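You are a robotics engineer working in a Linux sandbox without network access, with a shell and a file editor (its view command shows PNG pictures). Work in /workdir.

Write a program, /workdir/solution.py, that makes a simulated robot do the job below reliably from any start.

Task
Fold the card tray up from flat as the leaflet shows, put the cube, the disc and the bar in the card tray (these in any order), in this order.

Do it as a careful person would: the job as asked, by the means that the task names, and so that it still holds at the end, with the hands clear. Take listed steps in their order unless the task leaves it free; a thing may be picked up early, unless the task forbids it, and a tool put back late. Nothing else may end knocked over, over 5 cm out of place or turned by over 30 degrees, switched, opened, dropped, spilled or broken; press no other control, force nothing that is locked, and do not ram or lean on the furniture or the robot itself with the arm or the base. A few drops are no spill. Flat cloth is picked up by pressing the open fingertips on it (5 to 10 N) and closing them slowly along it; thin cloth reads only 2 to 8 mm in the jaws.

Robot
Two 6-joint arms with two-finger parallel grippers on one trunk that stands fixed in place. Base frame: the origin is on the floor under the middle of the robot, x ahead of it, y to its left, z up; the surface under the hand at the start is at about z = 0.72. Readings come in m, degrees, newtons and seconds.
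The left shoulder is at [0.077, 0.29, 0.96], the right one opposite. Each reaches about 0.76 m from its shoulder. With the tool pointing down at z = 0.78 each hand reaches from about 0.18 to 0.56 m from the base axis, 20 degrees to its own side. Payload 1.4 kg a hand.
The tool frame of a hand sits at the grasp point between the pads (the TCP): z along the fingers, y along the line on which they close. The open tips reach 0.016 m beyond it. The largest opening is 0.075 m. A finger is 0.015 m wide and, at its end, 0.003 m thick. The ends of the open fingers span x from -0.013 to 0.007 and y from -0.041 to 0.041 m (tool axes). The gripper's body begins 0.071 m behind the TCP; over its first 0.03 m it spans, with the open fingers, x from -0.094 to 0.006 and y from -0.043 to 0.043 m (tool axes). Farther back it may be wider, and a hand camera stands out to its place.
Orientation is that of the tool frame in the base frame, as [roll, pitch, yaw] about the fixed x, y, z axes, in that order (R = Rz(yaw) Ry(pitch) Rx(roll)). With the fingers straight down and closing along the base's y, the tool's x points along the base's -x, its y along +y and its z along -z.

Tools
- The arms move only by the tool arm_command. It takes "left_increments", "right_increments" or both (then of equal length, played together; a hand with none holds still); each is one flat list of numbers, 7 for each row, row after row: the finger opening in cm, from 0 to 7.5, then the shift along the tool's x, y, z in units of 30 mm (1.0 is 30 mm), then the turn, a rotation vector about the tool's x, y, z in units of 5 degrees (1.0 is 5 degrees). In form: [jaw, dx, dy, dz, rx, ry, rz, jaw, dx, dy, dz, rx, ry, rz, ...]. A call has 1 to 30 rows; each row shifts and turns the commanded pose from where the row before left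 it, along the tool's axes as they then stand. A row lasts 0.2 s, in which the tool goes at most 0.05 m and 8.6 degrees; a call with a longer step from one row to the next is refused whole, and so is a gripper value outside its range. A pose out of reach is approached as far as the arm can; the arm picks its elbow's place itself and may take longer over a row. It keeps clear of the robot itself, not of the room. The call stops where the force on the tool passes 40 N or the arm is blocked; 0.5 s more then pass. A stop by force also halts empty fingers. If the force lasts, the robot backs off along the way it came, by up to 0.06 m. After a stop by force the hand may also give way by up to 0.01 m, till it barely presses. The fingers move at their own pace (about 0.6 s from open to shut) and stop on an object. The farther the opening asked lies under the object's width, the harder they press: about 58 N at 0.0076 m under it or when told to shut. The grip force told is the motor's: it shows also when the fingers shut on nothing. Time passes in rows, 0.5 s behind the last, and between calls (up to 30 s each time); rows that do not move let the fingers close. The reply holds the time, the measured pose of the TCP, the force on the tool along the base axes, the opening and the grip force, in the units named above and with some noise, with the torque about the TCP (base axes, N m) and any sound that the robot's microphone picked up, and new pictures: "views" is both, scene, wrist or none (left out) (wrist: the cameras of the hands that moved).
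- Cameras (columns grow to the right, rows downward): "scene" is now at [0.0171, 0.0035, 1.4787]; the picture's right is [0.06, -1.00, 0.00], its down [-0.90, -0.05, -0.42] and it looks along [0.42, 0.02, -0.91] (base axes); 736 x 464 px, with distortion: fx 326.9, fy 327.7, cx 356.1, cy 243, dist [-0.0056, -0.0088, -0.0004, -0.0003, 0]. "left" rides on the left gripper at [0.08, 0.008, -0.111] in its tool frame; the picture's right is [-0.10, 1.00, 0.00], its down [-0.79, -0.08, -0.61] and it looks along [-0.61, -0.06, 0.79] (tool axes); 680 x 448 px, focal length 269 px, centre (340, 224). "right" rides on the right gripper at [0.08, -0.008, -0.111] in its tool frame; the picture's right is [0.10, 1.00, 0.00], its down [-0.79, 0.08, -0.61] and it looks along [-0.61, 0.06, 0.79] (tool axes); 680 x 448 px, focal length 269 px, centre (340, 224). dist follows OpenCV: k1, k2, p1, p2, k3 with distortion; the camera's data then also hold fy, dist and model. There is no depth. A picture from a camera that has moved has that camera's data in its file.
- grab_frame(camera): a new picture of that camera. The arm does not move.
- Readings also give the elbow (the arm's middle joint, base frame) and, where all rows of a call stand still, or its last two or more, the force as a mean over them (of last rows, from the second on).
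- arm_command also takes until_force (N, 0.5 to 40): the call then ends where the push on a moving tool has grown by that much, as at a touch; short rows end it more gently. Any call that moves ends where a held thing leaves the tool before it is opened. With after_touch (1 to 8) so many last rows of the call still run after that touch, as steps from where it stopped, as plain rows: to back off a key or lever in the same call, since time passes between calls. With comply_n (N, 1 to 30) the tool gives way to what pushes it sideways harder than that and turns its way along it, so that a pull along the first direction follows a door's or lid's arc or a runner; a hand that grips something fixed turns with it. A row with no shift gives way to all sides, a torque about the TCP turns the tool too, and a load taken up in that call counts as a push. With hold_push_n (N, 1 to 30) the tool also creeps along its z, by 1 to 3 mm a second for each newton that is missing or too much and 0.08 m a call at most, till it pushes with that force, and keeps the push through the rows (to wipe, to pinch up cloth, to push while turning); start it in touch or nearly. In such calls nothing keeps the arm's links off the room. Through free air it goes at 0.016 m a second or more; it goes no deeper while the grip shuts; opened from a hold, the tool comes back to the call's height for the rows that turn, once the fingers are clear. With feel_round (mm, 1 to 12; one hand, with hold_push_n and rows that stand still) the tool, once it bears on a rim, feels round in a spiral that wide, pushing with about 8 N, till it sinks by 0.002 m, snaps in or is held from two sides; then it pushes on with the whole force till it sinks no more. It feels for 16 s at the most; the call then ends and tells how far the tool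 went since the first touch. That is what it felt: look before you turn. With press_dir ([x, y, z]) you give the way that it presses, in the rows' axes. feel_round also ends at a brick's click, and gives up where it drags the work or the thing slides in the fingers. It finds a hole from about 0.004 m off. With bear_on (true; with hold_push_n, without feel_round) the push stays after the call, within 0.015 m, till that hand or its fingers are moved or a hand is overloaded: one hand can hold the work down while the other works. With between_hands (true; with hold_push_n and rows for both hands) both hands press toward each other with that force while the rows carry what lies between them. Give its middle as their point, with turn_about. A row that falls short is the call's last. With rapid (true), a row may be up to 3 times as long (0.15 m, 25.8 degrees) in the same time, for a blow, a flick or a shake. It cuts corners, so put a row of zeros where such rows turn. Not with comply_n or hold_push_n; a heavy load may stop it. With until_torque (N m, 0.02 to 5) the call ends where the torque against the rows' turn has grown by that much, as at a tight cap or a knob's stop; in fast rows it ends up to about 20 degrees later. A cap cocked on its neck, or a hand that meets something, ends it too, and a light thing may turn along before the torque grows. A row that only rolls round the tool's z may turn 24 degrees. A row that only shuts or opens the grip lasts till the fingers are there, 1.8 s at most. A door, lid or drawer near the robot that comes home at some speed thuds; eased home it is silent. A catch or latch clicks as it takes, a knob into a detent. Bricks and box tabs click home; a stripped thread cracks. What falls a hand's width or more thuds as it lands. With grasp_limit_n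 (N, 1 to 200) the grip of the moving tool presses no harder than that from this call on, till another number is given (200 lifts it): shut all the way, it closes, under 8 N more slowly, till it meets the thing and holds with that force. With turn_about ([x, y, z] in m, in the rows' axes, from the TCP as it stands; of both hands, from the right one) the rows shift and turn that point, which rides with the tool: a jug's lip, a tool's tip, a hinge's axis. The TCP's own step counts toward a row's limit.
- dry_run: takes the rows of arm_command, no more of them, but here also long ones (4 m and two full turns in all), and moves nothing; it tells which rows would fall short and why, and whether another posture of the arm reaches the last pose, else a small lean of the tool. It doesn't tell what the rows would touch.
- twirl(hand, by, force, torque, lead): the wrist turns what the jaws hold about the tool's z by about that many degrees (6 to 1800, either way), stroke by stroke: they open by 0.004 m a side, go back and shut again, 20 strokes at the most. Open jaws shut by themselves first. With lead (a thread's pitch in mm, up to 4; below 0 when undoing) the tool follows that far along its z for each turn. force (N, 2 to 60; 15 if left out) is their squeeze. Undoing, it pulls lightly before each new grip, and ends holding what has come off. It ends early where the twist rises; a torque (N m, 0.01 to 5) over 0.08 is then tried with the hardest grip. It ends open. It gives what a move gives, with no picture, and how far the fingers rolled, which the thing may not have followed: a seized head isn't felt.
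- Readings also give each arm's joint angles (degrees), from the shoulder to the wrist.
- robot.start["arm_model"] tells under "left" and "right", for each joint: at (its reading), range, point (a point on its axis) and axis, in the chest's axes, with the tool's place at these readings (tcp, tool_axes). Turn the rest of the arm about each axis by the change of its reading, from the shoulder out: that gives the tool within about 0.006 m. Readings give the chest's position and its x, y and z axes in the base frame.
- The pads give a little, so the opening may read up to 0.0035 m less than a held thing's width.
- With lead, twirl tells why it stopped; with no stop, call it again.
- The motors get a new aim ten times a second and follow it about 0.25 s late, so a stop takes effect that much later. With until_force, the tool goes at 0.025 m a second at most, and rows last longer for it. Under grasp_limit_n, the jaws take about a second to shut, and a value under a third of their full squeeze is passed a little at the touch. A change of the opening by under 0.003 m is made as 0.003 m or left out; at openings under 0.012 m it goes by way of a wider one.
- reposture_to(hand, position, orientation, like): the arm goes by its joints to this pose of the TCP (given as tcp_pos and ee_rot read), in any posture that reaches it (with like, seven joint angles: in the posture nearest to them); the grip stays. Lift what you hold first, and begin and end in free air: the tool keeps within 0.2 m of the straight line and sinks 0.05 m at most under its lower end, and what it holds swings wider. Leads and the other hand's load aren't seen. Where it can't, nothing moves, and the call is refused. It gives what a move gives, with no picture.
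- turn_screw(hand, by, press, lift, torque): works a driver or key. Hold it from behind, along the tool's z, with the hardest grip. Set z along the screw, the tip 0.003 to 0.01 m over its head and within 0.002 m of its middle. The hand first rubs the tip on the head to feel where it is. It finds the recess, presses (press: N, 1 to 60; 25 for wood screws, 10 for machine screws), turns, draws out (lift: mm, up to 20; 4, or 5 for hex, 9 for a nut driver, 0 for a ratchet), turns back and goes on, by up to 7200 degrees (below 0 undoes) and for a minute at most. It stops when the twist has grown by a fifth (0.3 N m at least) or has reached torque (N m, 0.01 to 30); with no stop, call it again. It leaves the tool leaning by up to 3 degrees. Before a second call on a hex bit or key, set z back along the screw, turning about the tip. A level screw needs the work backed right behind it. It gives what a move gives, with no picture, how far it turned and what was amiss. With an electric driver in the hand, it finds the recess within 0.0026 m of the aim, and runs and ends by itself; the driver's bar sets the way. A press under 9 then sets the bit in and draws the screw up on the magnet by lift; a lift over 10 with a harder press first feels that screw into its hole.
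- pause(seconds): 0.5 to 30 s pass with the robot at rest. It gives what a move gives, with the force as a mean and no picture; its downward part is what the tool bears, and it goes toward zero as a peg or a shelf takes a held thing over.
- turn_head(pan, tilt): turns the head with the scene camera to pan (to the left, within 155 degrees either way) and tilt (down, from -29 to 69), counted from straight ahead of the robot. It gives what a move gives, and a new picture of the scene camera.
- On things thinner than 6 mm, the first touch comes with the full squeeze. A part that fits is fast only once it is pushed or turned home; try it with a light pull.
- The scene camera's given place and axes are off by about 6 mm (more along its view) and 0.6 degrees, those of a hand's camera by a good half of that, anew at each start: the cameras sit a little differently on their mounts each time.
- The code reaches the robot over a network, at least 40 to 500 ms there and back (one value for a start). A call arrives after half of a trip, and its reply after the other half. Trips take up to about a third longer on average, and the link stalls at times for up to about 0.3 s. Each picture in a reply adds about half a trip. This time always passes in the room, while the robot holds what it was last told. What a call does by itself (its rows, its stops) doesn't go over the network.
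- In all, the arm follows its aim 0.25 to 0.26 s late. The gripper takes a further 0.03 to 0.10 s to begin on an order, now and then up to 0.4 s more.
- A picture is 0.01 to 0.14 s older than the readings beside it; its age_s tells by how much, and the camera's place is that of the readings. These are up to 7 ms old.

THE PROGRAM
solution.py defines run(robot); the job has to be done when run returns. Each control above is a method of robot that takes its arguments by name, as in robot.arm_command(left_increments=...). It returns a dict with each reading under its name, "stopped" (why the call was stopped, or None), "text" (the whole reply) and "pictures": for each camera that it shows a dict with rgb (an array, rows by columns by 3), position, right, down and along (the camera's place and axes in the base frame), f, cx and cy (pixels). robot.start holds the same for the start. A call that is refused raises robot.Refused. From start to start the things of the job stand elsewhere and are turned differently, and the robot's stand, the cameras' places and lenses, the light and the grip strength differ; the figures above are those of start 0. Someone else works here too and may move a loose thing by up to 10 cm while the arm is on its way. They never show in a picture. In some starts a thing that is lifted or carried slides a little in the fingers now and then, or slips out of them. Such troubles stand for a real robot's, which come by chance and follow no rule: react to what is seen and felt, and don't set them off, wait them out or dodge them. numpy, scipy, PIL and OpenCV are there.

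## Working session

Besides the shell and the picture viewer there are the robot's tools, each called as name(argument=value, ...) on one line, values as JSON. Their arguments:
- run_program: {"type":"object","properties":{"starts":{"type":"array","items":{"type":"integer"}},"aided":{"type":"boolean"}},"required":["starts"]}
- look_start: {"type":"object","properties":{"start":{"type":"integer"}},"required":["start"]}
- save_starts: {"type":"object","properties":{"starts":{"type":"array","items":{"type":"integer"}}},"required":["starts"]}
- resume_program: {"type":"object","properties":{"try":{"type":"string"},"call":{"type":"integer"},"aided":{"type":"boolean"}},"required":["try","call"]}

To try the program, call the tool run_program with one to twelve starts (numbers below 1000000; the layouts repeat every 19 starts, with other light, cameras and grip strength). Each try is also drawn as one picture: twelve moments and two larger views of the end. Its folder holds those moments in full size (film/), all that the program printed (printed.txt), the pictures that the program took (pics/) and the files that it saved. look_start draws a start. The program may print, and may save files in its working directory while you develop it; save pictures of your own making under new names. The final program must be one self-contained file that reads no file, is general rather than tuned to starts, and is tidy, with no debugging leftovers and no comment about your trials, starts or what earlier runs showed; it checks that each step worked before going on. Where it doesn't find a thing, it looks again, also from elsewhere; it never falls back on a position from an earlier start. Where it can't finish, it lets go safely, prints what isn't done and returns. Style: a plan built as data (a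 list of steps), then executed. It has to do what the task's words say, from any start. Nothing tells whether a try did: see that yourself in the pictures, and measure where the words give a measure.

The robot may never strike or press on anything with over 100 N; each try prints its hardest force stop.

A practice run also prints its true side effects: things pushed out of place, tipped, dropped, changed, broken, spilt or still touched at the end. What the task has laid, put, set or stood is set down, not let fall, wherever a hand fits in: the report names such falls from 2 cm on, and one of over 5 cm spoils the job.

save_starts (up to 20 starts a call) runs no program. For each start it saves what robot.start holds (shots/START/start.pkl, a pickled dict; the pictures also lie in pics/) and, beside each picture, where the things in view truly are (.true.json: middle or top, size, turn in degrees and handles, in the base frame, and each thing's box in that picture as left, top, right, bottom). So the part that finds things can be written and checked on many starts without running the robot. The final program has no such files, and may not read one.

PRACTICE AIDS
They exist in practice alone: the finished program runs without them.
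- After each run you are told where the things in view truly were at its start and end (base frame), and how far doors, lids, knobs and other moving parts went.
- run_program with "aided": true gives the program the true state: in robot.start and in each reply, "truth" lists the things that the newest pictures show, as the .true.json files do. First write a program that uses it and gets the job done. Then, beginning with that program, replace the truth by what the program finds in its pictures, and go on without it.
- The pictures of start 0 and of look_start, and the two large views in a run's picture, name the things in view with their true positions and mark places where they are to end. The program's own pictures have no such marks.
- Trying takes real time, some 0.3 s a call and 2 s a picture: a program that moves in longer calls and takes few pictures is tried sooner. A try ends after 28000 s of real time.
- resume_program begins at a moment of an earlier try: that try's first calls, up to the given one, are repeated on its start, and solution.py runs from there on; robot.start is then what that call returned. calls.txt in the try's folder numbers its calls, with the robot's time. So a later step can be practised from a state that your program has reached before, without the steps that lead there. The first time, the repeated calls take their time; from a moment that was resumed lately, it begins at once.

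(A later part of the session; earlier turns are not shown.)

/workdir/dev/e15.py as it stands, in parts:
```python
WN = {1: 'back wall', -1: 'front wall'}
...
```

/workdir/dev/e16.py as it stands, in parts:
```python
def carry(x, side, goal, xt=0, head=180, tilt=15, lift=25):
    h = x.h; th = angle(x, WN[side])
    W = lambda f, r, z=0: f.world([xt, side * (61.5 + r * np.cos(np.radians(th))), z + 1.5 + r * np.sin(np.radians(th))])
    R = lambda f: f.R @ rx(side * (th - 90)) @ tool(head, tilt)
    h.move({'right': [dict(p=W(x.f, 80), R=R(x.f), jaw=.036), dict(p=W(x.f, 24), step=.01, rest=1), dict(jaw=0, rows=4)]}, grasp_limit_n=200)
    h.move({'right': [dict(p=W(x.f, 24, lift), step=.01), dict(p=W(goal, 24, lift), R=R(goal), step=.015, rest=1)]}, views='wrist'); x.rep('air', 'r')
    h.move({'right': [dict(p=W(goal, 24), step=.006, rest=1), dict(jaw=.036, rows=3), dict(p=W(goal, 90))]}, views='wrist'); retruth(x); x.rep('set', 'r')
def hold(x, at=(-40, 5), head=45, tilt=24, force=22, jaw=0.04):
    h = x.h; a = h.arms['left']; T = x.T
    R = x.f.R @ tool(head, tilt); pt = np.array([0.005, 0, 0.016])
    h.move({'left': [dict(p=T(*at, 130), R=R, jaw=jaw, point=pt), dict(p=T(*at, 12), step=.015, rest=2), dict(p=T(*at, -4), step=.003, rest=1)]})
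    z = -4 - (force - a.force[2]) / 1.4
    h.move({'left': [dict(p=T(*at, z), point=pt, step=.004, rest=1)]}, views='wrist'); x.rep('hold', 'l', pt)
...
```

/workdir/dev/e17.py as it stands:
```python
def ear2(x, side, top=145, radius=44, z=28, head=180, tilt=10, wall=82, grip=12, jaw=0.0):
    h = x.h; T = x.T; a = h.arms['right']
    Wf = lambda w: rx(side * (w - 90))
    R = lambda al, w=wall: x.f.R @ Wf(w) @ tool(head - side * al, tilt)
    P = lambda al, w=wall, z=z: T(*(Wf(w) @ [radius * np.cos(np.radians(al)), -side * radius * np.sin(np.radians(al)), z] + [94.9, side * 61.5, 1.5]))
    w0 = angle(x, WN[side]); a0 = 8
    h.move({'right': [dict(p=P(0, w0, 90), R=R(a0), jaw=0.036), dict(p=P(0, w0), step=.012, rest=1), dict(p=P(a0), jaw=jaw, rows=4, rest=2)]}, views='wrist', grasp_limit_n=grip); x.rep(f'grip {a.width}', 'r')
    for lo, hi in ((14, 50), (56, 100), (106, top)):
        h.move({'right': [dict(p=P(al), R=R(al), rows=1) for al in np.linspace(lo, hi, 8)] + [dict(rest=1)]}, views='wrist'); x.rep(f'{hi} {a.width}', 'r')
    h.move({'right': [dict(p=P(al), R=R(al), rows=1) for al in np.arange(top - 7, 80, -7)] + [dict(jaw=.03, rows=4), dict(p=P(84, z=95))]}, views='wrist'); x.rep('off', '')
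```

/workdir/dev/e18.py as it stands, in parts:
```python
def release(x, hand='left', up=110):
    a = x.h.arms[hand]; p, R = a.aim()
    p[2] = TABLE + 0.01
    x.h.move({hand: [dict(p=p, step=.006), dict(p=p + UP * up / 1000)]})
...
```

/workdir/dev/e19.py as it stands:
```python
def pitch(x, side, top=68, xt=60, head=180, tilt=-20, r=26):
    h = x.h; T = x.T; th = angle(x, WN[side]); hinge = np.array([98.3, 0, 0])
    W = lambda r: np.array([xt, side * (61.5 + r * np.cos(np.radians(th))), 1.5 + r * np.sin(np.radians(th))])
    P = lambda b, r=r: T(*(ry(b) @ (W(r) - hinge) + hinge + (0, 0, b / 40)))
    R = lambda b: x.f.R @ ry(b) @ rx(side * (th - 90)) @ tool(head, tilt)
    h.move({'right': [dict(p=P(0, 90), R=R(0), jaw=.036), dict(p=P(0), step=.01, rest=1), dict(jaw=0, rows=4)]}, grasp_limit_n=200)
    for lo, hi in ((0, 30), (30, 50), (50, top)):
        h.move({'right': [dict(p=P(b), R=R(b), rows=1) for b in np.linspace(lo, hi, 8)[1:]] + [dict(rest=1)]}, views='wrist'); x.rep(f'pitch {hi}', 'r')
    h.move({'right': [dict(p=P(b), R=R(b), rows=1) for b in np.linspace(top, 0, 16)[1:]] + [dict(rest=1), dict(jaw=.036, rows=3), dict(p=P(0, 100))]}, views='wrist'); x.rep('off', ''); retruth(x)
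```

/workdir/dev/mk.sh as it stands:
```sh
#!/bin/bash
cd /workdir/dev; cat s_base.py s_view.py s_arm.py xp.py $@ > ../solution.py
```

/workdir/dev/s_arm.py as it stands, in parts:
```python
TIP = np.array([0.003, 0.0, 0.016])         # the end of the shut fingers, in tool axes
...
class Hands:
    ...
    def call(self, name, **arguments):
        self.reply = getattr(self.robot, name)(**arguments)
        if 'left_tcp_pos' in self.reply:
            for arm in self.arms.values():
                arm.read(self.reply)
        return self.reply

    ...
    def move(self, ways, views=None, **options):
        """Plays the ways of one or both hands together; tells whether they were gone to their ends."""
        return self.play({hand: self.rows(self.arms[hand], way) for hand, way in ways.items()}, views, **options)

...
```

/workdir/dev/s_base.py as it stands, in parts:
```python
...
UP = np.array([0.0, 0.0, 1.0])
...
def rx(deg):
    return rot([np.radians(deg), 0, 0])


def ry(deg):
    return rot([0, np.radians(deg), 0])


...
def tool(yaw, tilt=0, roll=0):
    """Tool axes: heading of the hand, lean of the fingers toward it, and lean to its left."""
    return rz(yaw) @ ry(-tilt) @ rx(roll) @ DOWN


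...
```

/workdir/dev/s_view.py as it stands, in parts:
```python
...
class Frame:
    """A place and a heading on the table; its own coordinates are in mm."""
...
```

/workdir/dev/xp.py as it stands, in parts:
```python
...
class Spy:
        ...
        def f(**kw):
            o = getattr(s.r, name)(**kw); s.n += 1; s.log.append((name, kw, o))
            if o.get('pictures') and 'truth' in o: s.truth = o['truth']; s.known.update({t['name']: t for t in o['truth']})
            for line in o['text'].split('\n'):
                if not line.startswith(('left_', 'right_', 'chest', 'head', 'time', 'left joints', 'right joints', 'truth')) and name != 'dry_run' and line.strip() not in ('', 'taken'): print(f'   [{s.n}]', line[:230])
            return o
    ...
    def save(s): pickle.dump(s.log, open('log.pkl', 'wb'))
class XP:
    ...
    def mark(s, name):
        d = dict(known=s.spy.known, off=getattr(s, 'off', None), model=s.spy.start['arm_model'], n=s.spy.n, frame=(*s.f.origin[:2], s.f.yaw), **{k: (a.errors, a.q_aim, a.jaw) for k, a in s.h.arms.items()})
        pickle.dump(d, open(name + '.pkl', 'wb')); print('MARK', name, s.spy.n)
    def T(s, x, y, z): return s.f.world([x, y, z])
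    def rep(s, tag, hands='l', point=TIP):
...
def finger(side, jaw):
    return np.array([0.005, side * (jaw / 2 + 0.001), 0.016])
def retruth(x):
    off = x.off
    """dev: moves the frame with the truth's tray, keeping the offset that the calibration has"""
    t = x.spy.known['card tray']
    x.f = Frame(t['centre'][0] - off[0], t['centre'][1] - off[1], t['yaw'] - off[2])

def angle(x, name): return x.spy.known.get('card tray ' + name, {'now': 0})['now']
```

```bash
cd /workdir/dev
cat > e20.py <<'EOF'
def sweep(x, tilt=12, y=-5):
    h = x.h; T = x.T; a = h.arms['right']
    R = lambda r: x.f.R @ ry(r) @ tool(90, tilt)
    leg = lambda X, Z, r, jaw, **k: dict(p=T(X, y, Z), R=R(r), jaw=jaw, point=finger(1, jaw), **k)
    th = angle(x, 'right outer wall'); c, s = lambda d: np.cos(np.radians(d)), lambda d: np.sin(np.radians(d))
    def go(tag, legs, **o):
        h.move({'right': legs + [dict(rest=1)]}, views='wrist', **o); x.rep(f'{tag} {a.width}', 'r', finger(1, a.width))
    X0 = 98.3 + 112 * c(th) + 18
    go('behind', [leg(X0, 130, 20, .012), leg(X0, 111 * s(th) - 30, 20, .012, step=.015)], grasp_limit_n=200)
    for lo, hi in ((th, 60), (60, 90)):
        go(f'up {hi}', [leg(102 + 109 * c(p), 111 * s(p) - np.interp(p, [30, 90], [30, 20]), 20, .012, rows=1) for p in np.linspace(lo, hi, 8)])
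    for lo, hi in ((0, 45), (45, 90), (90, 120), (120, 150)):
        legs = []
        for b in np.linspace(lo, hi, 7)[1:]:
            X, Z = 95 - 36 * s(b) + 5 * c(b), 56 + 36 * c(b) + 3 * s(b); r = np.interp(b, [90, 150], [20, 0])
            legs.append(leg(X, Z, r, max(.012, (108 - X) / 1000 / c(r)) if b > 60 else .04, rows=1))
        go(f'over {hi}', legs)
    go('shut', [dict(p=T(95, y, 20), point=TIP, R=R(0), jaw=0, rows=4, rest=3)], grasp_limit_n=25)
    go('hard', [dict(jaw=0, rows=4)], grasp_limit_n=200)
    go('off', [dict(jaw=.035, rows=4), dict(p=T(95, y, 110))])
EOF
cat > r.py <<'EOF'
def run(robot):
    x = XP(robot, '/workdir/runs/034_start10/pitched.pkl'); h = x.h; T = x.T
    try:
        h.move({'right': [dict(p=T(130, -30, 150)), dict(p=T(200, 0, 140), R=x.f.R @ tool(90, 12))]})
        hold(x, at=(-55, 0), head=20, tilt=29); retruth(x)
        x.mark('held2')
        sweep(x)
        x.mark('end1')
    except Trouble as e: print(e)
    finally:
        x.spy.save()
EOF
./mk.sh e15.py e16.py e17.py e18.py e19.py e20.py r.py
```

```text
(no output)
```

resume_program(try="034_start10", call=74, aided=true)

```text
start 10: the program ran to its end; ended at 329 s after 13 calls; force stops 2, the hardest at 45 N; side effects: lab tray is still touched; picture: runs/035_start10/film.png
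truly, at the start (base frame, m): card tray middle [0.384, -0.102, 0.721], turned -132.0 degrees; cube middle [0.686, -0.085, 0.736], turned 31.0 degrees; card tray inside top [0.387, -0.105, 0.723], turned -132.0 degrees; disc middle [0.667, 0.176, 0.73], turned -100.0 degrees; bar middle [0.578, 0.119, 0.729], turned -167.0 degrees; card tray left front ear middle [0.402, 0.047, 0.721], turned to 0.0 degrees (shut 90.0, open 0.0); card tray right outer wall middle [0.3, -0.195, 0.721], turned to 0.0 degrees (shut 90.0, open 0.0); card tray right front ear middle [0.238, -0.134, 0.721], turned to 0.0 degrees (shut 90.0, open 0.0); card tray right wall top middle [0.28, -0.217, 0.721], turned to 0.0 degrees (shut 90.0, open 0.0); card tray right inner wall middle [0.261, -0.239, 0.721], turned to 0.0 degrees (shut 90.0, open 0.0); card tray front wall middle [0.319, -0.043, 0.721], turned to 0.0 degrees (shut 90.0, open 0.0); card tray right back ear middle [0.367, -0.251, 0.721], turned to 0.0 degrees (shut 90.0, open 0.0); card tray back wall middle [0.45, -0.161, 0.721], turned to 0.0 degrees (shut 90.0, open 0.0); card tray left outer wall middle [0.468, -0.009, 0.721], turned to 0.0 degrees (shut 90.0, open 0.0); card tray left wall top middle [0.488, 0.013, 0.721], turned to 0.0 degrees (shut 90.0, open 0.0); card tray left inner wall middle [0.508, 0.035, 0.721], turned to 0.0 degrees (shut 90.0, open 0.0)
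truly, at the end (base frame, m): card tray middle [0.424, -0.112, 0.721], turned -102.0 degrees; cube middle [0.686, -0.085, 0.736], turned 31.0 degrees; card tray inside top [0.428, -0.113, 0.723], turned -102.0 degrees; disc middle [0.667, 0.176, 0.73], turned -100.0 degrees; card tray right inner wall middle [0.4, -0.225, 0.794], turned to 50.4 degrees (shut 90.0, open 0.0); card tray right wall top middle [0.397, -0.238, 0.769], turned to 15.5 degrees (shut 90.0, open 0.0); card tray left outer wall middle [0.45, 0.01, 0.722], turned to 0.3 degrees (shut 90.0, open 0.0); card tray front wall middle [0.354, -0.097, 0.746], turned to 68.2 degrees (shut 90.0, open 0.0); card tray back wall middle [0.494, -0.127, 0.746], turned to 68.3 degrees (shut 90.0, open 0.0); card tray right front ear middle [0.357, -0.203, 0.755], turned to 74.0 degrees (shut 90.0, open 0.0); card tray right outer wall middle [0.4, -0.223, 0.744], turned to 56.6 degrees (shut 90.0, open 0.0); card tray left front ear middle [0.379, 0.022, 0.745], turned to -1.0 degrees (shut 90.0, open 0.0); card tray left back ear middle [0.519, -0.008, 0.745], turned to -0.9 degrees (shut 90.0, open 0.0); card tray right back ear middle [0.448, -0.22, 0.755], turned to 77.2 degrees (shut 90.0, open 0.0); card tray left wall top middle [0.456, 0.039, 0.722], turned to -0.1 degrees (shut 90.0, open 0.0); card tray left inner wall middle [0.462, 0.068, 0.722], turned to -0.1 degrees (shut 90.0, open 0.0)
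truly, parts that move: card tray left front ear turns from 90 (shut) to 0 (open) degrees: 0 at the start, -1.1 to 0 on the way, -1 at the end; card tray right outer wall turns from 90 (shut) to 0 (open) degrees: 0 at the start, 0 to 99.7 on the way, 56.6 at the end; card tray right front ear turns from 90 (shut) to 0 (open) degrees: 0 at the start, 0 to 114.2 on the way, 74 at the end; card tray right wall top turns from 90 (shut) to 0 (open) degrees: 0 at the start, 0 to 29.9 on the way, 15.5 at the end; card tray right inner wall turns from 90 (shut) to 0 (open) degrees: 0 at the start, 0 to 89 on the way, 50.4 at the end; card tray front wall turns from 90 (shut) to 0 (open) degrees: 0 at the start, 0 to 73.3 on the way, 68.2 at the end; card tray right back ear turns from 90 (shut) to 0 (open) degrees: 0 at the start, 0 to 114.2 on the way, 77.2 at the end; card tray back wall turns from 90 (shut) to 0 (open) degrees: 0 at the start, 0 to 73.6 on the way, 68.3 at the end
 77 hold: l aim [-55.   -0.  -11.7] at [-58.2  -1.4  -0.9] F [-6.8 -9.1 22.3] | bw=72 fw=72 rbe=76 rfe=71 row=31 tray [0. 0. 1.] 0 0
MARK held2 77
 78 behind 0.0123: r aim [212.5  -5.   26.7] at [215.2  -6.8  25.2] F [-0.1 -1.5  3.1] | bw=72 fw=72 rbe=76 rfe=71 row=31 tray [0. 0. 1.] 0 0
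 79 up 60 0.0119: r aim [156.5  -5.   71.1] at [158.8  -5.5  68.8] F [ 1.6  0.5 -4. ] | bw=72 fw=70 rbe=76 rfe=73 riw=3 row=53 rwt=4 tray [0. 0. 1.] 0 0
 80 up 90 0.0119: r aim [102.  -5.  91.] at [105.7  -5.9  88.2] F [ 1.5  0.4 -2.4] | bw=70 fw=68 rbe=87 rfe=87 riw=5 row=83 rwt=6 tray [1.  0.2 1. ] 0 0
 81 over 45 0.0399: r aim [73.1 -5.  83.6] at [75.2 -6.5 84.1] F [ 3.7 -2.8  5.6] | bw=69 fw=68 rbe=110 rfe=109 riw=12 row=97 rwt=15 tray [1.  0.2 1. ] 0 0
 82 over 90 0.0525: r aim [58.8 -5.  59.1] at [57.8 -6.6 62.7] F [ 2.7 -0.5  8.1] | bw=68 fw=67 rbe=114 rfe=114 riw=43 row=99 rwt=30 tray [1.  0.2 1. ] 0 0
 83 over 120 0.0462: r aim [61.9 -5.  40.5] at [58.4 -8.7 50.6] F [12.1 -2.3 29.5] | bw=68 fw=67 rbe=113 rfe=113 riw=71 row=99 rwt=18 tray [1.  0.2 1. ] 0 0
   [84] stops so far: 1, the hardest at 45 N
   [84] stopped in row 6 (right hand): the force on the tool passed its limit at 45 N (the readings are from after the stop); the commanded pose is now the measured one
 84 over 150 0.0395: r aim [ 60.4 -11.4  47.3] at [ 60.4 -11.4  47.3] F [ 4.9 -2.3 28.6] | bw=68 fw=68 rbe=114 rfe=114 riw=73 row=100 rwt=16 tray [1.  0.2 1. ] 0 0
   [85] stops so far: 2, the hardest at 45 N
   [85] stopped in row 4 (right hand): the force on the tool passed its limit at 41 N (the readings are from after the stop); the commanded pose is now the measured one
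 85 shut 0.0364: r aim [58.1 -7.4 53.9] at [58.1 -7.4 53.9] F [ 3.2 -1.5 17.6] | bw=68 fw=68 rbe=114 rfe=114 riw=74 row=99 rwt=16 tray [1.  0.2 1. ] 0 0
   [86] stops so far: 2, the hardest at 45 N
 86 hard 0.0192: r aim [66.6 -7.3 52.5] at [68.  -6.9 54.8] F [ 4.8 -0.1 18.6] | bw=68 fw=68 rbe=113 rfe=113 riw=89 row=99 rwt=3 tray [-2.2  0.6  1. ] 0 0
   [87] stops so far: 2, the hardest at 45 N
 87 off 0.035: r aim [ 76.7  -7.2 112.5] at [ 77.7 -11.6 103.6] F [-0.9  0.2 -2.4] | bw=68 fw=68 rbe=77 rfe=74 riw=50 row=57 rwt=16 tray [-7.5  1.5  1. ] 0 0
MARK end1 87
```

```bash
cd /workdir/dev
cat > e21.py <<'EOF'
def creep(x, side, plan, xt=10, head=180, tilt=15):
    h = x.h; T = x.T
    for top, dwell in plan:
        th = angle(x, WN[side])
        W = lambda a, r: T(xt, side * (61.5 + r * np.cos(np.radians(a))), 1.5 + r * np.sin(np.radians(a)))
        Rw = lambda a: x.f.R @ rx(side * (a - 90)) @ tool(head, tilt)
        h.move({'right': [dict(p=W(th, 70), R=Rw(th), jaw=.036), dict(p=W(th, 24), step=.012), dict(jaw=0, rows=4)] + [dict(p=W(a, 22), R=Rw(a), step=.01) for a in np.linspace(th, top, 12)] + [dict(rest=2)]}, views='wrist', grasp_limit_n=200); m = angle(x, WN[side]), angle(x, 'left ' + WN[side][:-4] + 'ear'), x.f.R.T @ h.arms['right'].force
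        for _ in range(dwell // 30): h.call('pause', seconds=30)
        h.move({'right': [dict(p=W(a, 23), R=Rw(a), step=.01) for a in np.arange(top, 84, -6)] + [dict(jaw=.04, rows=4), dict(p=W(85, 70))]}, views='wrist')
        print(top, dwell, m, '->', angle(x, WN[side])); retruth(x)
EOF
cat > r.py <<'EOF'
def run(robot):
    x = XP(robot, '/workdir/runs/026_start10/walls.pkl'); h = x.h; T = x.T
    try:
        creep(x, -1, [(138, 0), (138, 0), (138, 30), (138, 60), (138, 120), (146, 0), (146, 60)])
    except Trouble as e: print(e)
    finally:
        x.spy.save()
EOF
./mk.sh e15.py e21.py r.py
```

```text
(no output)
```

resume_program(try="026_start10", call=47, aided=true)

```text
start 10: the program ran to its end; ended at 542 s after 23 calls; force stops 0; side effects: none; picture: runs/036_start10/film.png
truly, at the start (base frame, m): card tray middle [0.384, -0.102, 0.721], turned -132.0 degrees; cube middle [0.686, -0.085, 0.736], turned 31.0 degrees; card tray inside top [0.387, -0.105, 0.723], turned -132.0 degrees; disc middle [0.667, 0.176, 0.73], turned -100.0 degrees; bar middle [0.578, 0.119, 0.729], turned -167.0 degrees; card tray left front ear middle [0.402, 0.047, 0.721], turned to 0.0 degrees (shut 90.0, open 0.0); card tray right outer wall middle [0.3, -0.195, 0.721], turned to 0.0 degrees (shut 90.0, open 0.0); card tray right front ear middle [0.238, -0.134, 0.721], turned to 0.0 degrees (shut 90.0, open 0.0); card tray right wall top middle [0.28, -0.217, 0.721], turned to 0.0 degrees (shut 90.0, open 0.0); card tray right inner wall middle [0.261, -0.239, 0.721], turned to 0.0 degrees (shut 90.0, open 0.0); card tray front wall middle [0.319, -0.043, 0.721], turned to 0.0 degrees (shut 90.0, open 0.0); card tray right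 back ear middle [0.367, -0.251, 0.721], turned to 0.0 degrees (shut 90.0, open 0.0); card tray back wall middle [0.45, -0.161, 0.721], turned to 0.0 degrees (shut 90.0, open 0.0); card tray left outer wall middle [0.468, -0.009, 0.721], turned to 0.0 degrees (shut 90.0, open 0.0); card tray left wall top middle [0.488, 0.013, 0.721], turned to 0.0 degrees (shut 90.0, open 0.0); card tray left inner wall middle [0.508, 0.035, 0.721], turned to 0.0 degrees (shut 90.0, open 0.0)
truly, at the end (base frame, m): card tray middle [0.343, -0.063, 0.721], turned -124.0 degrees; cube middle [0.686, -0.085, 0.736], turned 31.0 degrees; card tray inside top [0.346, -0.065, 0.723], turned -124.0 degrees; disc middle [0.667, 0.176, 0.73], turned -100.0 degrees; bar middle [0.578, 0.119, 0.729], turned -167.0 degrees; card tray front wall middle [0.29, -0.028, 0.748], turned to 86.4 degrees (shut 90.0, open 0.0); card tray right front ear middle [0.22, -0.127, 0.746], turned to -7.5 degrees (shut 90.0, open 0.0); card tray back wall middle [0.401, -0.101, 0.747], turned to 71.5 degrees (shut 90.0, open 0.0); card tray left front ear middle [0.355, 0.076, 0.746], turned to -7.5 degrees (shut 90.0, open 0.0); card tray right outer wall middle [0.273, -0.167, 0.722], turned to 0.1 degrees (shut 90.0, open 0.0); card tray left outer wall middle [0.412, 0.041, 0.722], turned to 0.2 degrees (shut 90.0, open 0.0); card tray right wall top middle [0.257, -0.192, 0.722], turned to 0.0 degrees (shut 90.0, open 0.0); card tray right back ear middle [0.333, -0.203, 0.745], turned to -0.7 degrees (shut 90.0, open 0.0); card tray left wall top middle [0.428, 0.066, 0.722], turned to 0.0 degrees (shut 90.0, open 0.0); card tray left back ear middle [0.468, 0.0, 0.745], turned to -0.7 degrees (shut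 90.0, open 0.0); card tray right inner wall middle [0.24, -0.216, 0.722], turned to 0.0 degrees (shut 90.0, open 0.0)
truly, parts that move: card tray left front ear turns from 90 (shut) to 0 (open) degrees: 0 at the start, -18.4 to 0 on the way, -7.5 at the end; card tray right outer wall turns from 90 (shut) to 0 (open) degrees: 0 at the start, 0 to 0.1 on the way, 0.1 at the end; card tray right front ear turns from 90 (shut) to 0 (open) degrees: 0 at the start, -18.4 to 0 on the way, -7.5 at the end; card tray right wall top turns from 90 (shut) to 0 (open) degrees: 0 at the start, 0 to 0 on the way, 0 at the end; card tray right inner wall turns from 90 (shut) to 0 (open) degrees: 0 at the start, 0 to 0 on the way, 0 at the end; card tray front wall turns from 90 (shut) to 0 (open) degrees: 0 at the start, 0 to 144.6 on the way, 86.4 at the end; card tray right back ear turns from 90 (shut) to 0 (open) degrees: 0 at the start, -1 to 0 on the way, -0.7 at the end; card tray back wall turns from 90 (shut) to 0 (open) degrees: 0 at the start, 0 to 72.3 on the way, 71.5 at the end
138 0 (137.2, -3.0, array([ 2.9, -3.1,  5. ])) -> 77.1
138 0 (136.7, -2.5, array([ 2.2, -1.9,  4.2])) -> 78.8
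138 30 (136.9, -2.7, array([ 2.8, -2.1,  4.6])) -> 81.5
138 60 (136.8, -2.7, array([ 1.9, -2.7,  5. ])) -> 81.5
138 120 (136.8, -2.6, array([ 1.8, -3.6,  4.3])) -> 81.5
146 0 (143.1, -11.3, array([-0.9, -0.4,  7.1])) -> 83.6
146 60 (142.8, -11.5, array([ 1.8, -2.5,  6.1])) -> 86.4
```

```bash
cd /workdir/dev
cat > r.py <<'EOF'
def run(robot):
    x = XP(robot, '/workdir/runs/026_start10/walls.pkl'); h = x.h; T = x.T
    try:
        creep(x, -1, [(149, 30)]); h.move({'right': [dict(p=T(10, 0, 110), R=x.f.R @ tool(180, 15))]})
        creep(x, 1, [(149, 30)]); h.move({'right': [dict(p=T(10, 0, 110), R=x.f.R @ tool(180, 15))]})
        carry(x, -1, Frame(0.405, -0.115, -105))
        h.move({'right': [dict(p=T(60, -60, 120)), dict(p=T(140, 0, 120), R=x.f.R @ tool(180, 18))]})
        hold(x, at=(-58, 0), head=20, tilt=29); retruth(x)
        x.mark('held')
        ear2(x, 1, top=142, wall=85); ear2(x, -1, head=0, tilt=10, radius=38, top=135, wall=85)
        x.mark('ears')
        release(x); h.move({'left': [dict(p=np.array([0.3, 0.2, 0.95]), R=tool(-40, 15))]}, views='wrist'); retruth(x)
        pitch(x, -1)
        h.move({'right': [dict(p=T(130, -30, 150)), dict(p=T(200, 0, 140), R=x.f.R @ tool(90, 12))]})
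        hold(x, at=(-55, 0), head=20, tilt=29); retruth(x)
        x.mark('held2')
        sweep(x)
        x.mark('end1')
    except Trouble as e: print(e)
    finally:
        x.spy.save()
EOF
sed -i 's/X, Z = 95 - 36 \* s(b)/X, Z = np.interp(b, [45, 90, 150], [97, 101, 99]) - 36 * s(b)/; s/(108 - X)/(110 - X)/' e20.py
./mk.sh e15.py e16.py e17.py e18.py e19.py e20.py e21.py r.py
```

```text
(no output)
```

resume_program(try="026_start10", call=47, aided=true)

```text
start 10: the program ran to its end; ended at 404 s after 45 calls; force stops 0; side effects: lab tray is still touched; picture: runs/037_start10/film.png
truly, at the start (base frame, m): card tray middle [0.384, -0.102, 0.721], turned -132.0 degrees; cube middle [0.686, -0.085, 0.736], turned 31.0 degrees; card tray inside top [0.387, -0.105, 0.723], turned -132.0 degrees; disc middle [0.667, 0.176, 0.73], turned -100.0 degrees; bar middle [0.578, 0.119, 0.729], turned -167.0 degrees; card tray left front ear middle [0.402, 0.047, 0.721], turned to 0.0 degrees (shut 90.0, open 0.0); card tray right outer wall middle [0.3, -0.195, 0.721], turned to 0.0 degrees (shut 90.0, open 0.0); card tray right front ear middle [0.238, -0.134, 0.721], turned to 0.0 degrees (shut 90.0, open 0.0); card tray right wall top middle [0.28, -0.217, 0.721], turned to 0.0 degrees (shut 90.0, open 0.0); card tray right inner wall middle [0.261, -0.239, 0.721], turned to 0.0 degrees (shut 90.0, open 0.0); card tray front wall middle [0.319, -0.043, 0.721], turned to 0.0 degrees (shut 90.0, open 0.0); card tray right back ear middle [0.367, -0.251, 0.721], turned to 0.0 degrees (shut 90.0, open 0.0); card tray back wall middle [0.45, -0.161, 0.721], turned to 0.0 degrees (shut 90.0, open 0.0); card tray left outer wall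 middle [0.468, -0.009, 0.721], turned to 0.0 degrees (shut 90.0, open 0.0); card tray left wall top middle [0.488, 0.013, 0.721], turned to 0.0 degrees (shut 90.0, open 0.0); card tray left inner wall middle [0.508, 0.035, 0.721], turned to 0.0 degrees (shut 90.0, open 0.0)
truly, at the end (base frame, m): card tray middle [0.413, -0.119, 0.721], turned -105.0 degrees; cube middle [0.686, -0.085, 0.736], turned 31.0 degrees; card tray inside top [0.417, -0.12, 0.723], turned -105.0 degrees; disc middle [0.667, 0.176, 0.73], turned -100.0 degrees; card tray right inner wall middle [0.384, -0.225, 0.782], turned to 67.8 degrees (shut 90.0, open 0.0); card tray left outer wall middle [0.446, 0.002, 0.722], turned to 0.4 degrees (shut 90.0, open 0.0); card tray right wall top middle [0.378, -0.247, 0.766], turned to 31.7 degrees (shut 90.0, open 0.0); card tray front wall middle [0.35, -0.102, 0.748], turned to 82.1 degrees (shut 90.0, open 0.0); card tray back wall middle [0.476, -0.136, 0.748], turned to 82.1 degrees (shut 90.0, open 0.0); card tray left back ear middle [0.508, -0.018, 0.746], turned to -1.1 degrees (shut 90.0, open 0.0); card tray left front ear middle [0.376, 0.017, 0.746], turned to -12.3 degrees (shut 90.0, open 0.0); card tray left wall top middle [0.453, 0.031, 0.722], turned to -0.0 degrees (shut 90.0, open 0.0); card tray right front ear middle [0.35, -0.205, 0.75], turned to 80.5 degrees (shut 90.0, open 0.0); card tray right outer wall middle [0.383, -0.23, 0.742], turned to 50.5 degrees (shut 90.0, open 0.0); card tray right back ear middle [0.424, -0.225, 0.75], turned to 80.5 degrees (shut 90.0, open 0.0); card tray left inner wall middle [0.461, 0.059, 0.722], turned to -0.0 degrees (shut 90.0, open 0.0)
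truly, parts that move: card tray left front ear turns from 90 (shut) to 0 (open) degrees: 0 at the start, -26.4 to 0 on the way, -12.3 at the end; card tray right outer wall turns from 90 (shut) to 0 (open) degrees: 0 at the start, 0 to 92 on the way, 50.5 at the end; card tray right front ear turns from 90 (shut) to 0 (open) degrees: 0 at the start, -26.4 to 133.7 on the way, 80.5 at the end; card tray right wall top turns from 90 (shut) to 0 (open) degrees: 0 at the start, 0 to 63.4 on the way, 31.7 at the end; card tray right inner wall turns from 90 (shut) to 0 (open) degrees: 0 at the start, 0 to 123.2 on the way, 67.8 at the end; card tray front wall turns from 90 (shut) to 0 (open) degrees: 0 at the start, 0 to 147.5 on the way, 82.1 at the end; card tray right back ear turns from 90 (shut) to 0 (open) degrees: 0 at the start, -7.3 to 141 on the way, 80.5 at the end; card tray back wall turns from 90 (shut) to 0 (open) degrees: 0 at the start, 0 to 140 on the way, 82.1 at the end
 31.7] at [ 69.5 -36.3  33.1] F [-0.4  0.3  1.6] | bw=84 fw=84 lfe=-12 rbe=74 rfe=134 tray [1.7 1.5 1. ] -1 0
 72 off: | bw=84 fw=85 lfe=-12 rbe=74 rfe=70 tray [2.6 1.7 1. ] -1 0
MARK ears 72
 76 pitch 30: r aim [ 78.8 -63.9  43.6] at [ 90.4 -67.1  43.6] F [-2.6  0.3  0.8] | bw=84 fw=84 lfe=-12 rbe=73 rfe=70 row=24 rwt=3 tray [25.8 -3.  49. ] -1 27
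 77 pitch 50: r aim [ 94.7 -63.9  48.2] at [101.9 -65.6  46.6] F [-1.1  2.2  0.8] | bw=79 fw=84 lfe=-12 rbe=77 rfe=81 row=47 tray [42.  -1.5 76. ] -1 48
 78 pitch 68: r aim [109.4 -63.9  47.5] at [112.9 -64.5  46.4] F [ 0.6 -1.2  4.2] | bw=77 fw=85 lfe=-12 rbe=82 rfe=85 row=64 tray [63.9 -1.5 94. ] -1 67
 79 off: | bw=77 fw=84 lfe=-12 rbe=73 rfe=73 row=28 tray [-2.2  0.4  1. ] 1 0
 82 hold: l aim [-55.   -0.  -14.8] at [-57.8  -1.4  -1.4] F [ -6.8 -10.6  27.3] | bw=77 fw=84 lfe=-12 rfe=73 row=28 tray [-0.3  1.   1. ] 0 0
MARK held2 82
 83 behind 0.0123: r aim [215.1  -5.   22. ] at [218.8  -6.9  21.3] F [-0.5 -1.1  2.8] | bw=77 fw=84 lfe=-12 rfe=73 row=28 tray [0. 0. 1.] 0 0
 84 up 60 0.0119: r aim [156.5  -5.   71.1] at [158.9  -6.8  68.3] F [ 1.4  0.4 -4.4] | bw=76 fw=79 lfe=-12 rbe=77 rfe=79 riw=4 row=53 rwt=4 tray [0. 0. 1.] 0 0
 85 up 90 0.0119: r aim [102.  -5.  91.] at [108.   -7.4  88.6] F [ 1.6 -1.6 -0.8] | bw=76 fw=78 lfe=-12 rbe=87 rfe=87 riw=5 row=82 rwt=6 tray [1.  0.3 1. ] 0 0
 86 over 45 0.0399: r aim [75.1 -5.  83.6] at [79.5 -6.9 85. ] F [ 1.7 -0.7  5.1] | bw=76 fw=78 lfe=-12 rbe=97 rfe=98 riw=13 row=92 rwt=20 tray [1.  0.3 1. ] 0 0
 87 over 90 0.0469: r aim [65.5 -5.  58.8] at [63.3 -6.7 62.5] F [1.5 0.1 5.4] | bw=77 fw=79 lfe=-12 rbe=101 rfe=98 riw=15 row=91 rwt=63 tray [1.  0.3 1. ] 0 0
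 88 over 120 0.0437: r aim [66.6 -5.  40.5] at [62.6 -6.  43.1] F [ 2.4 -2.8  6.2] | bw=77 fw=80 lfe=-12 rbe=97 rfe=97 riw=67 row=92 rwt=49 tray [1.  0.3 1. ] 0 0
 89 over 150 0.0329: r aim [76.9 -5.  26.3] at [69.6 -3.7 30.2] F [-0.3 -1.1  5.9] | bw=78 fw=80 lfe=-12 rbe=90 rfe=90 riw=92 row=89 rwt=46 tray [1.  0.3 1. ] 0 0
 90 shut 0.0199: r aim [84.1 -7.  19.6] at [80.8 -4.3 25.2] F [-0.3  0.3 16.2] | bw=80 fw=80 lfe=-12 rbe=89 rfe=89 riw=112 row=89 rwt=45 tray [0.7 1.2 1. ] 0 0
 91 hard 0.008: r aim [90.  -7.  19.6] at [90.7 -4.3 23.6] F [-1.6 -0.   8.3] | bw=81 fw=82 lfe=-12 rbe=90 rfe=90 riw=123 row=90 rwt=55 tray [0.7 1.2 1. ] 0 0
 92 off 0.035: r aim [ 76.5  -7.  109.6] at [ 78.4  -7.5 107.3] F [-0.7  2.5 -2.7] | bw=82 fw=82 lfe=-12 rbe=80 rfe=80 riw=68 row=50 rwt=32 tray [1.7 1.5 1. ] 0 0
MARK end1 92
```

```bash
cd /workdir/dev
cat > e22.py <<'EOF'
def overfold(x, side, top=150, lean=30, xt=10, head=180, tilt=15, dwell=30):
    h = x.h; T = x.T; a = h.arms['right']; th = angle(x, WN[side]); c, s = lambda d: np.cos(np.radians(d)), lambda d: np.sin(np.radians(d))
    W = lambda a, r, n=0: T(xt, side * (61.5 + r * c(a) + n * s(a)), 1.5 + r * s(a) - n * c(a))
    Rw = lambda a: x.f.R @ rx(side * (a - 90)) @ tool(head, tilt)
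    out = 1 if (Rw(90)[:, 1] @ x.f.R[:, 1]) * side > 0 else -1
    pt = lambda jaw: TIP + (0, out * jaw / 2, 0)
    k = 90 + lean
    h.move({'right': [dict(p=W(th, 70), R=Rw(th), jaw=.036), dict(p=W(th, 27), step=.012), dict(jaw=0, rows=4)] + [dict(p=W(b, 27), R=Rw(b), step=.01) for b in np.linspace(th, k, 8)]}, views='wrist', grasp_limit_n=200); x.rep('k', 'r')
    gap = lambda b: (27 * s(b - k) + 7) / 1000
    leg = lambda b, dz=0: dict(p=W(b, 28, 1.5) - UP * dz / 1000, point=pt(gap(b)), jaw=gap(b), rows=1)
    h.move({'right': [leg(b, (b - k) / 5) for b in np.linspace(k, top, 12)] + [dict(rest=2)]}, views='wrist'); x.rep(f'top {a.width}', 'r', pt(a.width))
    if dwell: h.call('pause', seconds=dwell)
    h.move({'right': [leg(b) for b in np.linspace(top, k, 8)] + [dict(p=W(b, 28), R=Rw(b), point=TIP, jaw=.012, rows=1) for b in np.linspace(k, 90, 8)] + [dict(jaw=.04, rows=3), dict(p=W(90, 85))]}, views='wrist'); x.rep('off', ''); retruth(x)
EOF
sed -i 's/def ear2(x, side, top=145,/def ear2(x, side, dwell=0, top=145,/; s/^    h.move({.right.: \[dict(p=P(al), R=R(al), rows=1) for al in np.arange(top - 7, 80, -7)\]/    if dwell: h.call("pause", seconds=dwell)\n    h.move({"right": [dict(p=P(al), R=R(al), rows=1) for al in np.arange(top - 7, 86, -7)]/; s/P(84, z=95)/P(90, z=95)/; s/for lo, hi in ((14, 50), (56, 100), (106, top))/for lo, hi in ((14, top),)/; s/np.linspace(lo, hi, 8)/np.linspace(lo, hi, 22)/' e17.py
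cat > r.py <<'EOF'
def run(robot):
    x = XP(robot, '/workdir/runs/026_start10/walls.pkl'); h = x.h; T = x.T
    try:
        overfold(x, -1); overfold(x, 1)
        carry(x, -1, Frame(0.405, -0.125, -105))
        x.mark('placed')
        h.move({'right': [dict(p=T(60, -60, 120)), dict(p=T(140, 0, 120), R=x.f.R @ tool(180, 18))]})
        hold(x, at=(-120, 0), head=40, tilt=22); retruth(x)
        x.mark('held')
        ear2(x, 1, 30, top=153, wall=88); ear2(x, -1, 30, head=0, tilt=12, radius=38, top=152, wall=88)
        x.mark('ears')
    except Trouble as e: print(e)
    finally:
        x.spy.save()
EOF
./mk.sh e15.py e16.py e17.py e18.py e19.py e20.py e22.py r.py
```

```text
(no output)
```

resume_program(try="026_start10", call=47, aided=true)

```text
start 10: the program ran to its end; ended at 396 s after 22 calls; force stops 0; side effects: lab tray left side is still touched; picture: runs/038_start10/film.png
truly, at the start (base frame, m): card tray middle [0.384, -0.102, 0.721], turned -132.0 degrees; cube middle [0.686, -0.085, 0.736], turned 31.0 degrees; card tray inside top [0.387, -0.105, 0.723], turned -132.0 degrees; disc middle [0.667, 0.176, 0.73], turned -100.0 degrees; bar middle [0.578, 0.119, 0.729], turned -167.0 degrees; card tray left front ear middle [0.402, 0.047, 0.721], turned to 0.0 degrees (shut 90.0, open 0.0); card tray right outer wall middle [0.3, -0.195, 0.721], turned to 0.0 degrees (shut 90.0, open 0.0); card tray right front ear middle [0.238, -0.134, 0.721], turned to 0.0 degrees (shut 90.0, open 0.0); card tray right wall top middle [0.28, -0.217, 0.721], turned to 0.0 degrees (shut 90.0, open 0.0); card tray right inner wall middle [0.261, -0.239, 0.721], turned to 0.0 degrees (shut 90.0, open 0.0); card tray front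 wall middle [0.319, -0.043, 0.721], turned to 0.0 degrees (shut 90.0, open 0.0); card tray right back ear middle [0.367, -0.251, 0.721], turned to 0.0 degrees (shut 90.0, open 0.0); card tray back wall middle [0.45, -0.161, 0.721], turned to 0.0 degrees (shut 90.0, open 0.0); card tray left outer wall middle [0.468, -0.009, 0.721], turned to 0.0 degrees (shut 90.0, open 0.0); card tray left wall top middle [0.488, 0.013, 0.721], turned to 0.0 degrees (shut 90.0, open 0.0); card tray left inner wall middle [0.508, 0.035, 0.721], turned to 0.0 degrees (shut 90.0, open 0.0)
truly, at the end (base frame, m): card tray middle [0.409, -0.127, 0.721], turned -106.0 degrees; cube middle [0.686, -0.085, 0.736], turned 31.0 degrees; card tray inside top [0.413, -0.128, 0.723], turned -106.0 degrees; disc middle [0.667, 0.176, 0.73], turned -100.0 degrees; card tray left outer wall middle [0.444, -0.007, 0.721], turned to -0.1 degrees (shut 90.0, open 0.0); card tray left wall top middle [0.452, 0.022, 0.721], turned to 0.7 degrees (shut 90.0, open 0.0); card tray left inner wall middle [0.461, 0.05, 0.722], turned to -0.0 degrees (shut 90.0, open 0.0); card tray left front ear middle [0.377, 0.01, 0.746], turned to -1.0 degrees (shut 90.0, open 0.0); card tray left back ear middle [0.509, -0.029, 0.746], turned to -0.8 degrees (shut 90.0, open 0.0); card tray right front ear middle [0.341, -0.206, 0.754], turned to 90.6 degrees (shut 90.0, open 0.0); card tray right back ear middle [0.423, -0.229, 0.753], turned to 91.4 degrees (shut 90.0, open 0.0); card tray right outer wall middle [0.374, -0.247, 0.722], turned to 0.0 degrees (shut 90.0, open 0.0); card tray right wall top middle [0.365, -0.276, 0.722], turned to -0.0 degrees (shut 90.0, open 0.0); card tray front wall middle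 [0.343, -0.108, 0.747], turned to 73.3 degrees (shut 90.0, open 0.0); card tray back wall middle [0.475, -0.146, 0.747], turned to 73.6 degrees (shut 90.0, open 0.0); card tray right inner wall middle [0.357, -0.304, 0.722], turned to -0.0 degrees (shut 90.0, open 0.0)
truly, parts that move: card tray left front ear turns from 90 (shut) to 0 (open) degrees: 0 at the start, -1.2 to 0 on the way, -1 at the end; card tray right outer wall turns from 90 (shut) to 0 (open) degrees: 0 at the start, 0 to 0.1 on the way, 0 at the end; card tray right front ear turns from 90 (shut) to 0 (open) degrees: 0 at the start, -1.2 to 151.3 on the way, 90.6 at the end; card tray right wall top turns from 90 (shut) to 0 (open) degrees: 0 at the start, 0 to 0 on the way, -0 at the end; card tray right inner wall turns from 90 (shut) to 0 (open) degrees: 0 at the start, 0 to 0 on the way, -0 at the end; card tray front wall turns from 90 (shut) to 0 (open) degrees: 0 at the start, 0 to 117.7 on the way, 73.3 at the end; card tray right back ear turns from 90 (shut) to 0 (open) degrees: 0 at the start, -1 to 152.9 on the way, 91.4 at the end; card tray back wall turns from 90 (shut) to 0 (open) degrees: 0 at the start, 0 to 118.7 on the way, 73.6 at the end
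 48 k: r aim [ 10.  -48.   24.9] at [  8.9 -42.   26.8] F [ 3.2 -1.5  4.5] | bw=72 fw=118 tray [-2.6  7.2  1. ] -2 0
 49 top 0.0206: r aim [ 10.  -38.   10.8] at [ 10.9 -41.8  14.9] F [ 1.8 -3.   3.5] | bw=72 fw=99 tray [-0.3 32.6  1. ] -2 0
 51 off: | bw=72 fw=73 tray [2.3 6.3 1. ] 0 0
 52 k: r aim [10.  48.  24.9] at [13.1 42.9 26.6] F [-0.1 -0.8  3.4] | bw=119 fw=73 tray [-0.2 -5.7  2. ] 2 0
 53 top 0.0203: r aim [10.  37.9 10.8] at [10.2 40.6 16.6] F [0.7 1.2 4.9] | bw=98 fw=72 tray [ -1.2 -33.9   1. ] 1 0
 55 off: | bw=74 fw=72 tray [-6.6 -6.1  1. ] -1 0
 57 air: r aim [ 36.8 -37.1  49.3] at [ 41.8 -37.3  50.3] F [-4.8 -0.5 -3.8] | bw=73 fw=63 tray [ 8.2 23.2 13. ] 28 9
 58 set: r aim [ -0.2 -88.3  87.1] at [ -5.9 -87.9  88.1] F [ 0.5  1.7 -3.5] | bw=73 fw=72 tray [0. 0. 1.] 0 0
MARK placed 58
 61 hold: l aim [-120.    -0.   -12.6] at [-122.4   -1.3   -1. ] F [-4.2 -7.5 24.5] | bw=73 fw=72 tray [0. 0. 2.] 0 0
MARK held 61
 62 grip 0.0091: r aim [138.5  56.4  29.7] at [139.6  58.2  30.2] F [ 0.6  0.7 -1.7] | bw=83 fw=72 rbe=11 tray [0. 0. 2.] 0 0
 63 153 0.0028: r aim [55.7 42.5 30.2] at [53.5 43.7 32.4] F [ 0.8 -4.9 -1.3] | bw=87 fw=72 rbe=153 tray [0. 0. 3.] 0 1
 65 off: | bw=74 fw=72 rbe=92 tray [0. 0. 2.] 0 0
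 66 grip 0.008: r aim [132.5 -57.2  29.7] at [133.8 -61.7  30.6] F [-0.2 -1.1  0.6] | bw=74 fw=75 rbe=92 rfe=8 tray [0. 0. 1.] 0 0
 67 152 0.0024: r aim [ 61.3 -44.6  30.1] at [ 61.2 -44.   31.6] F [ 1.4 -1.2  1.5] | bw=74 fw=87 rbe=91 rfe=151 tray [1.  0.3 1. ] 0 0
 69 off: | bw=74 fw=73 rbe=91 rfe=91 tray [1.  0.3 1. ] 0 0
MARK ears 69
```

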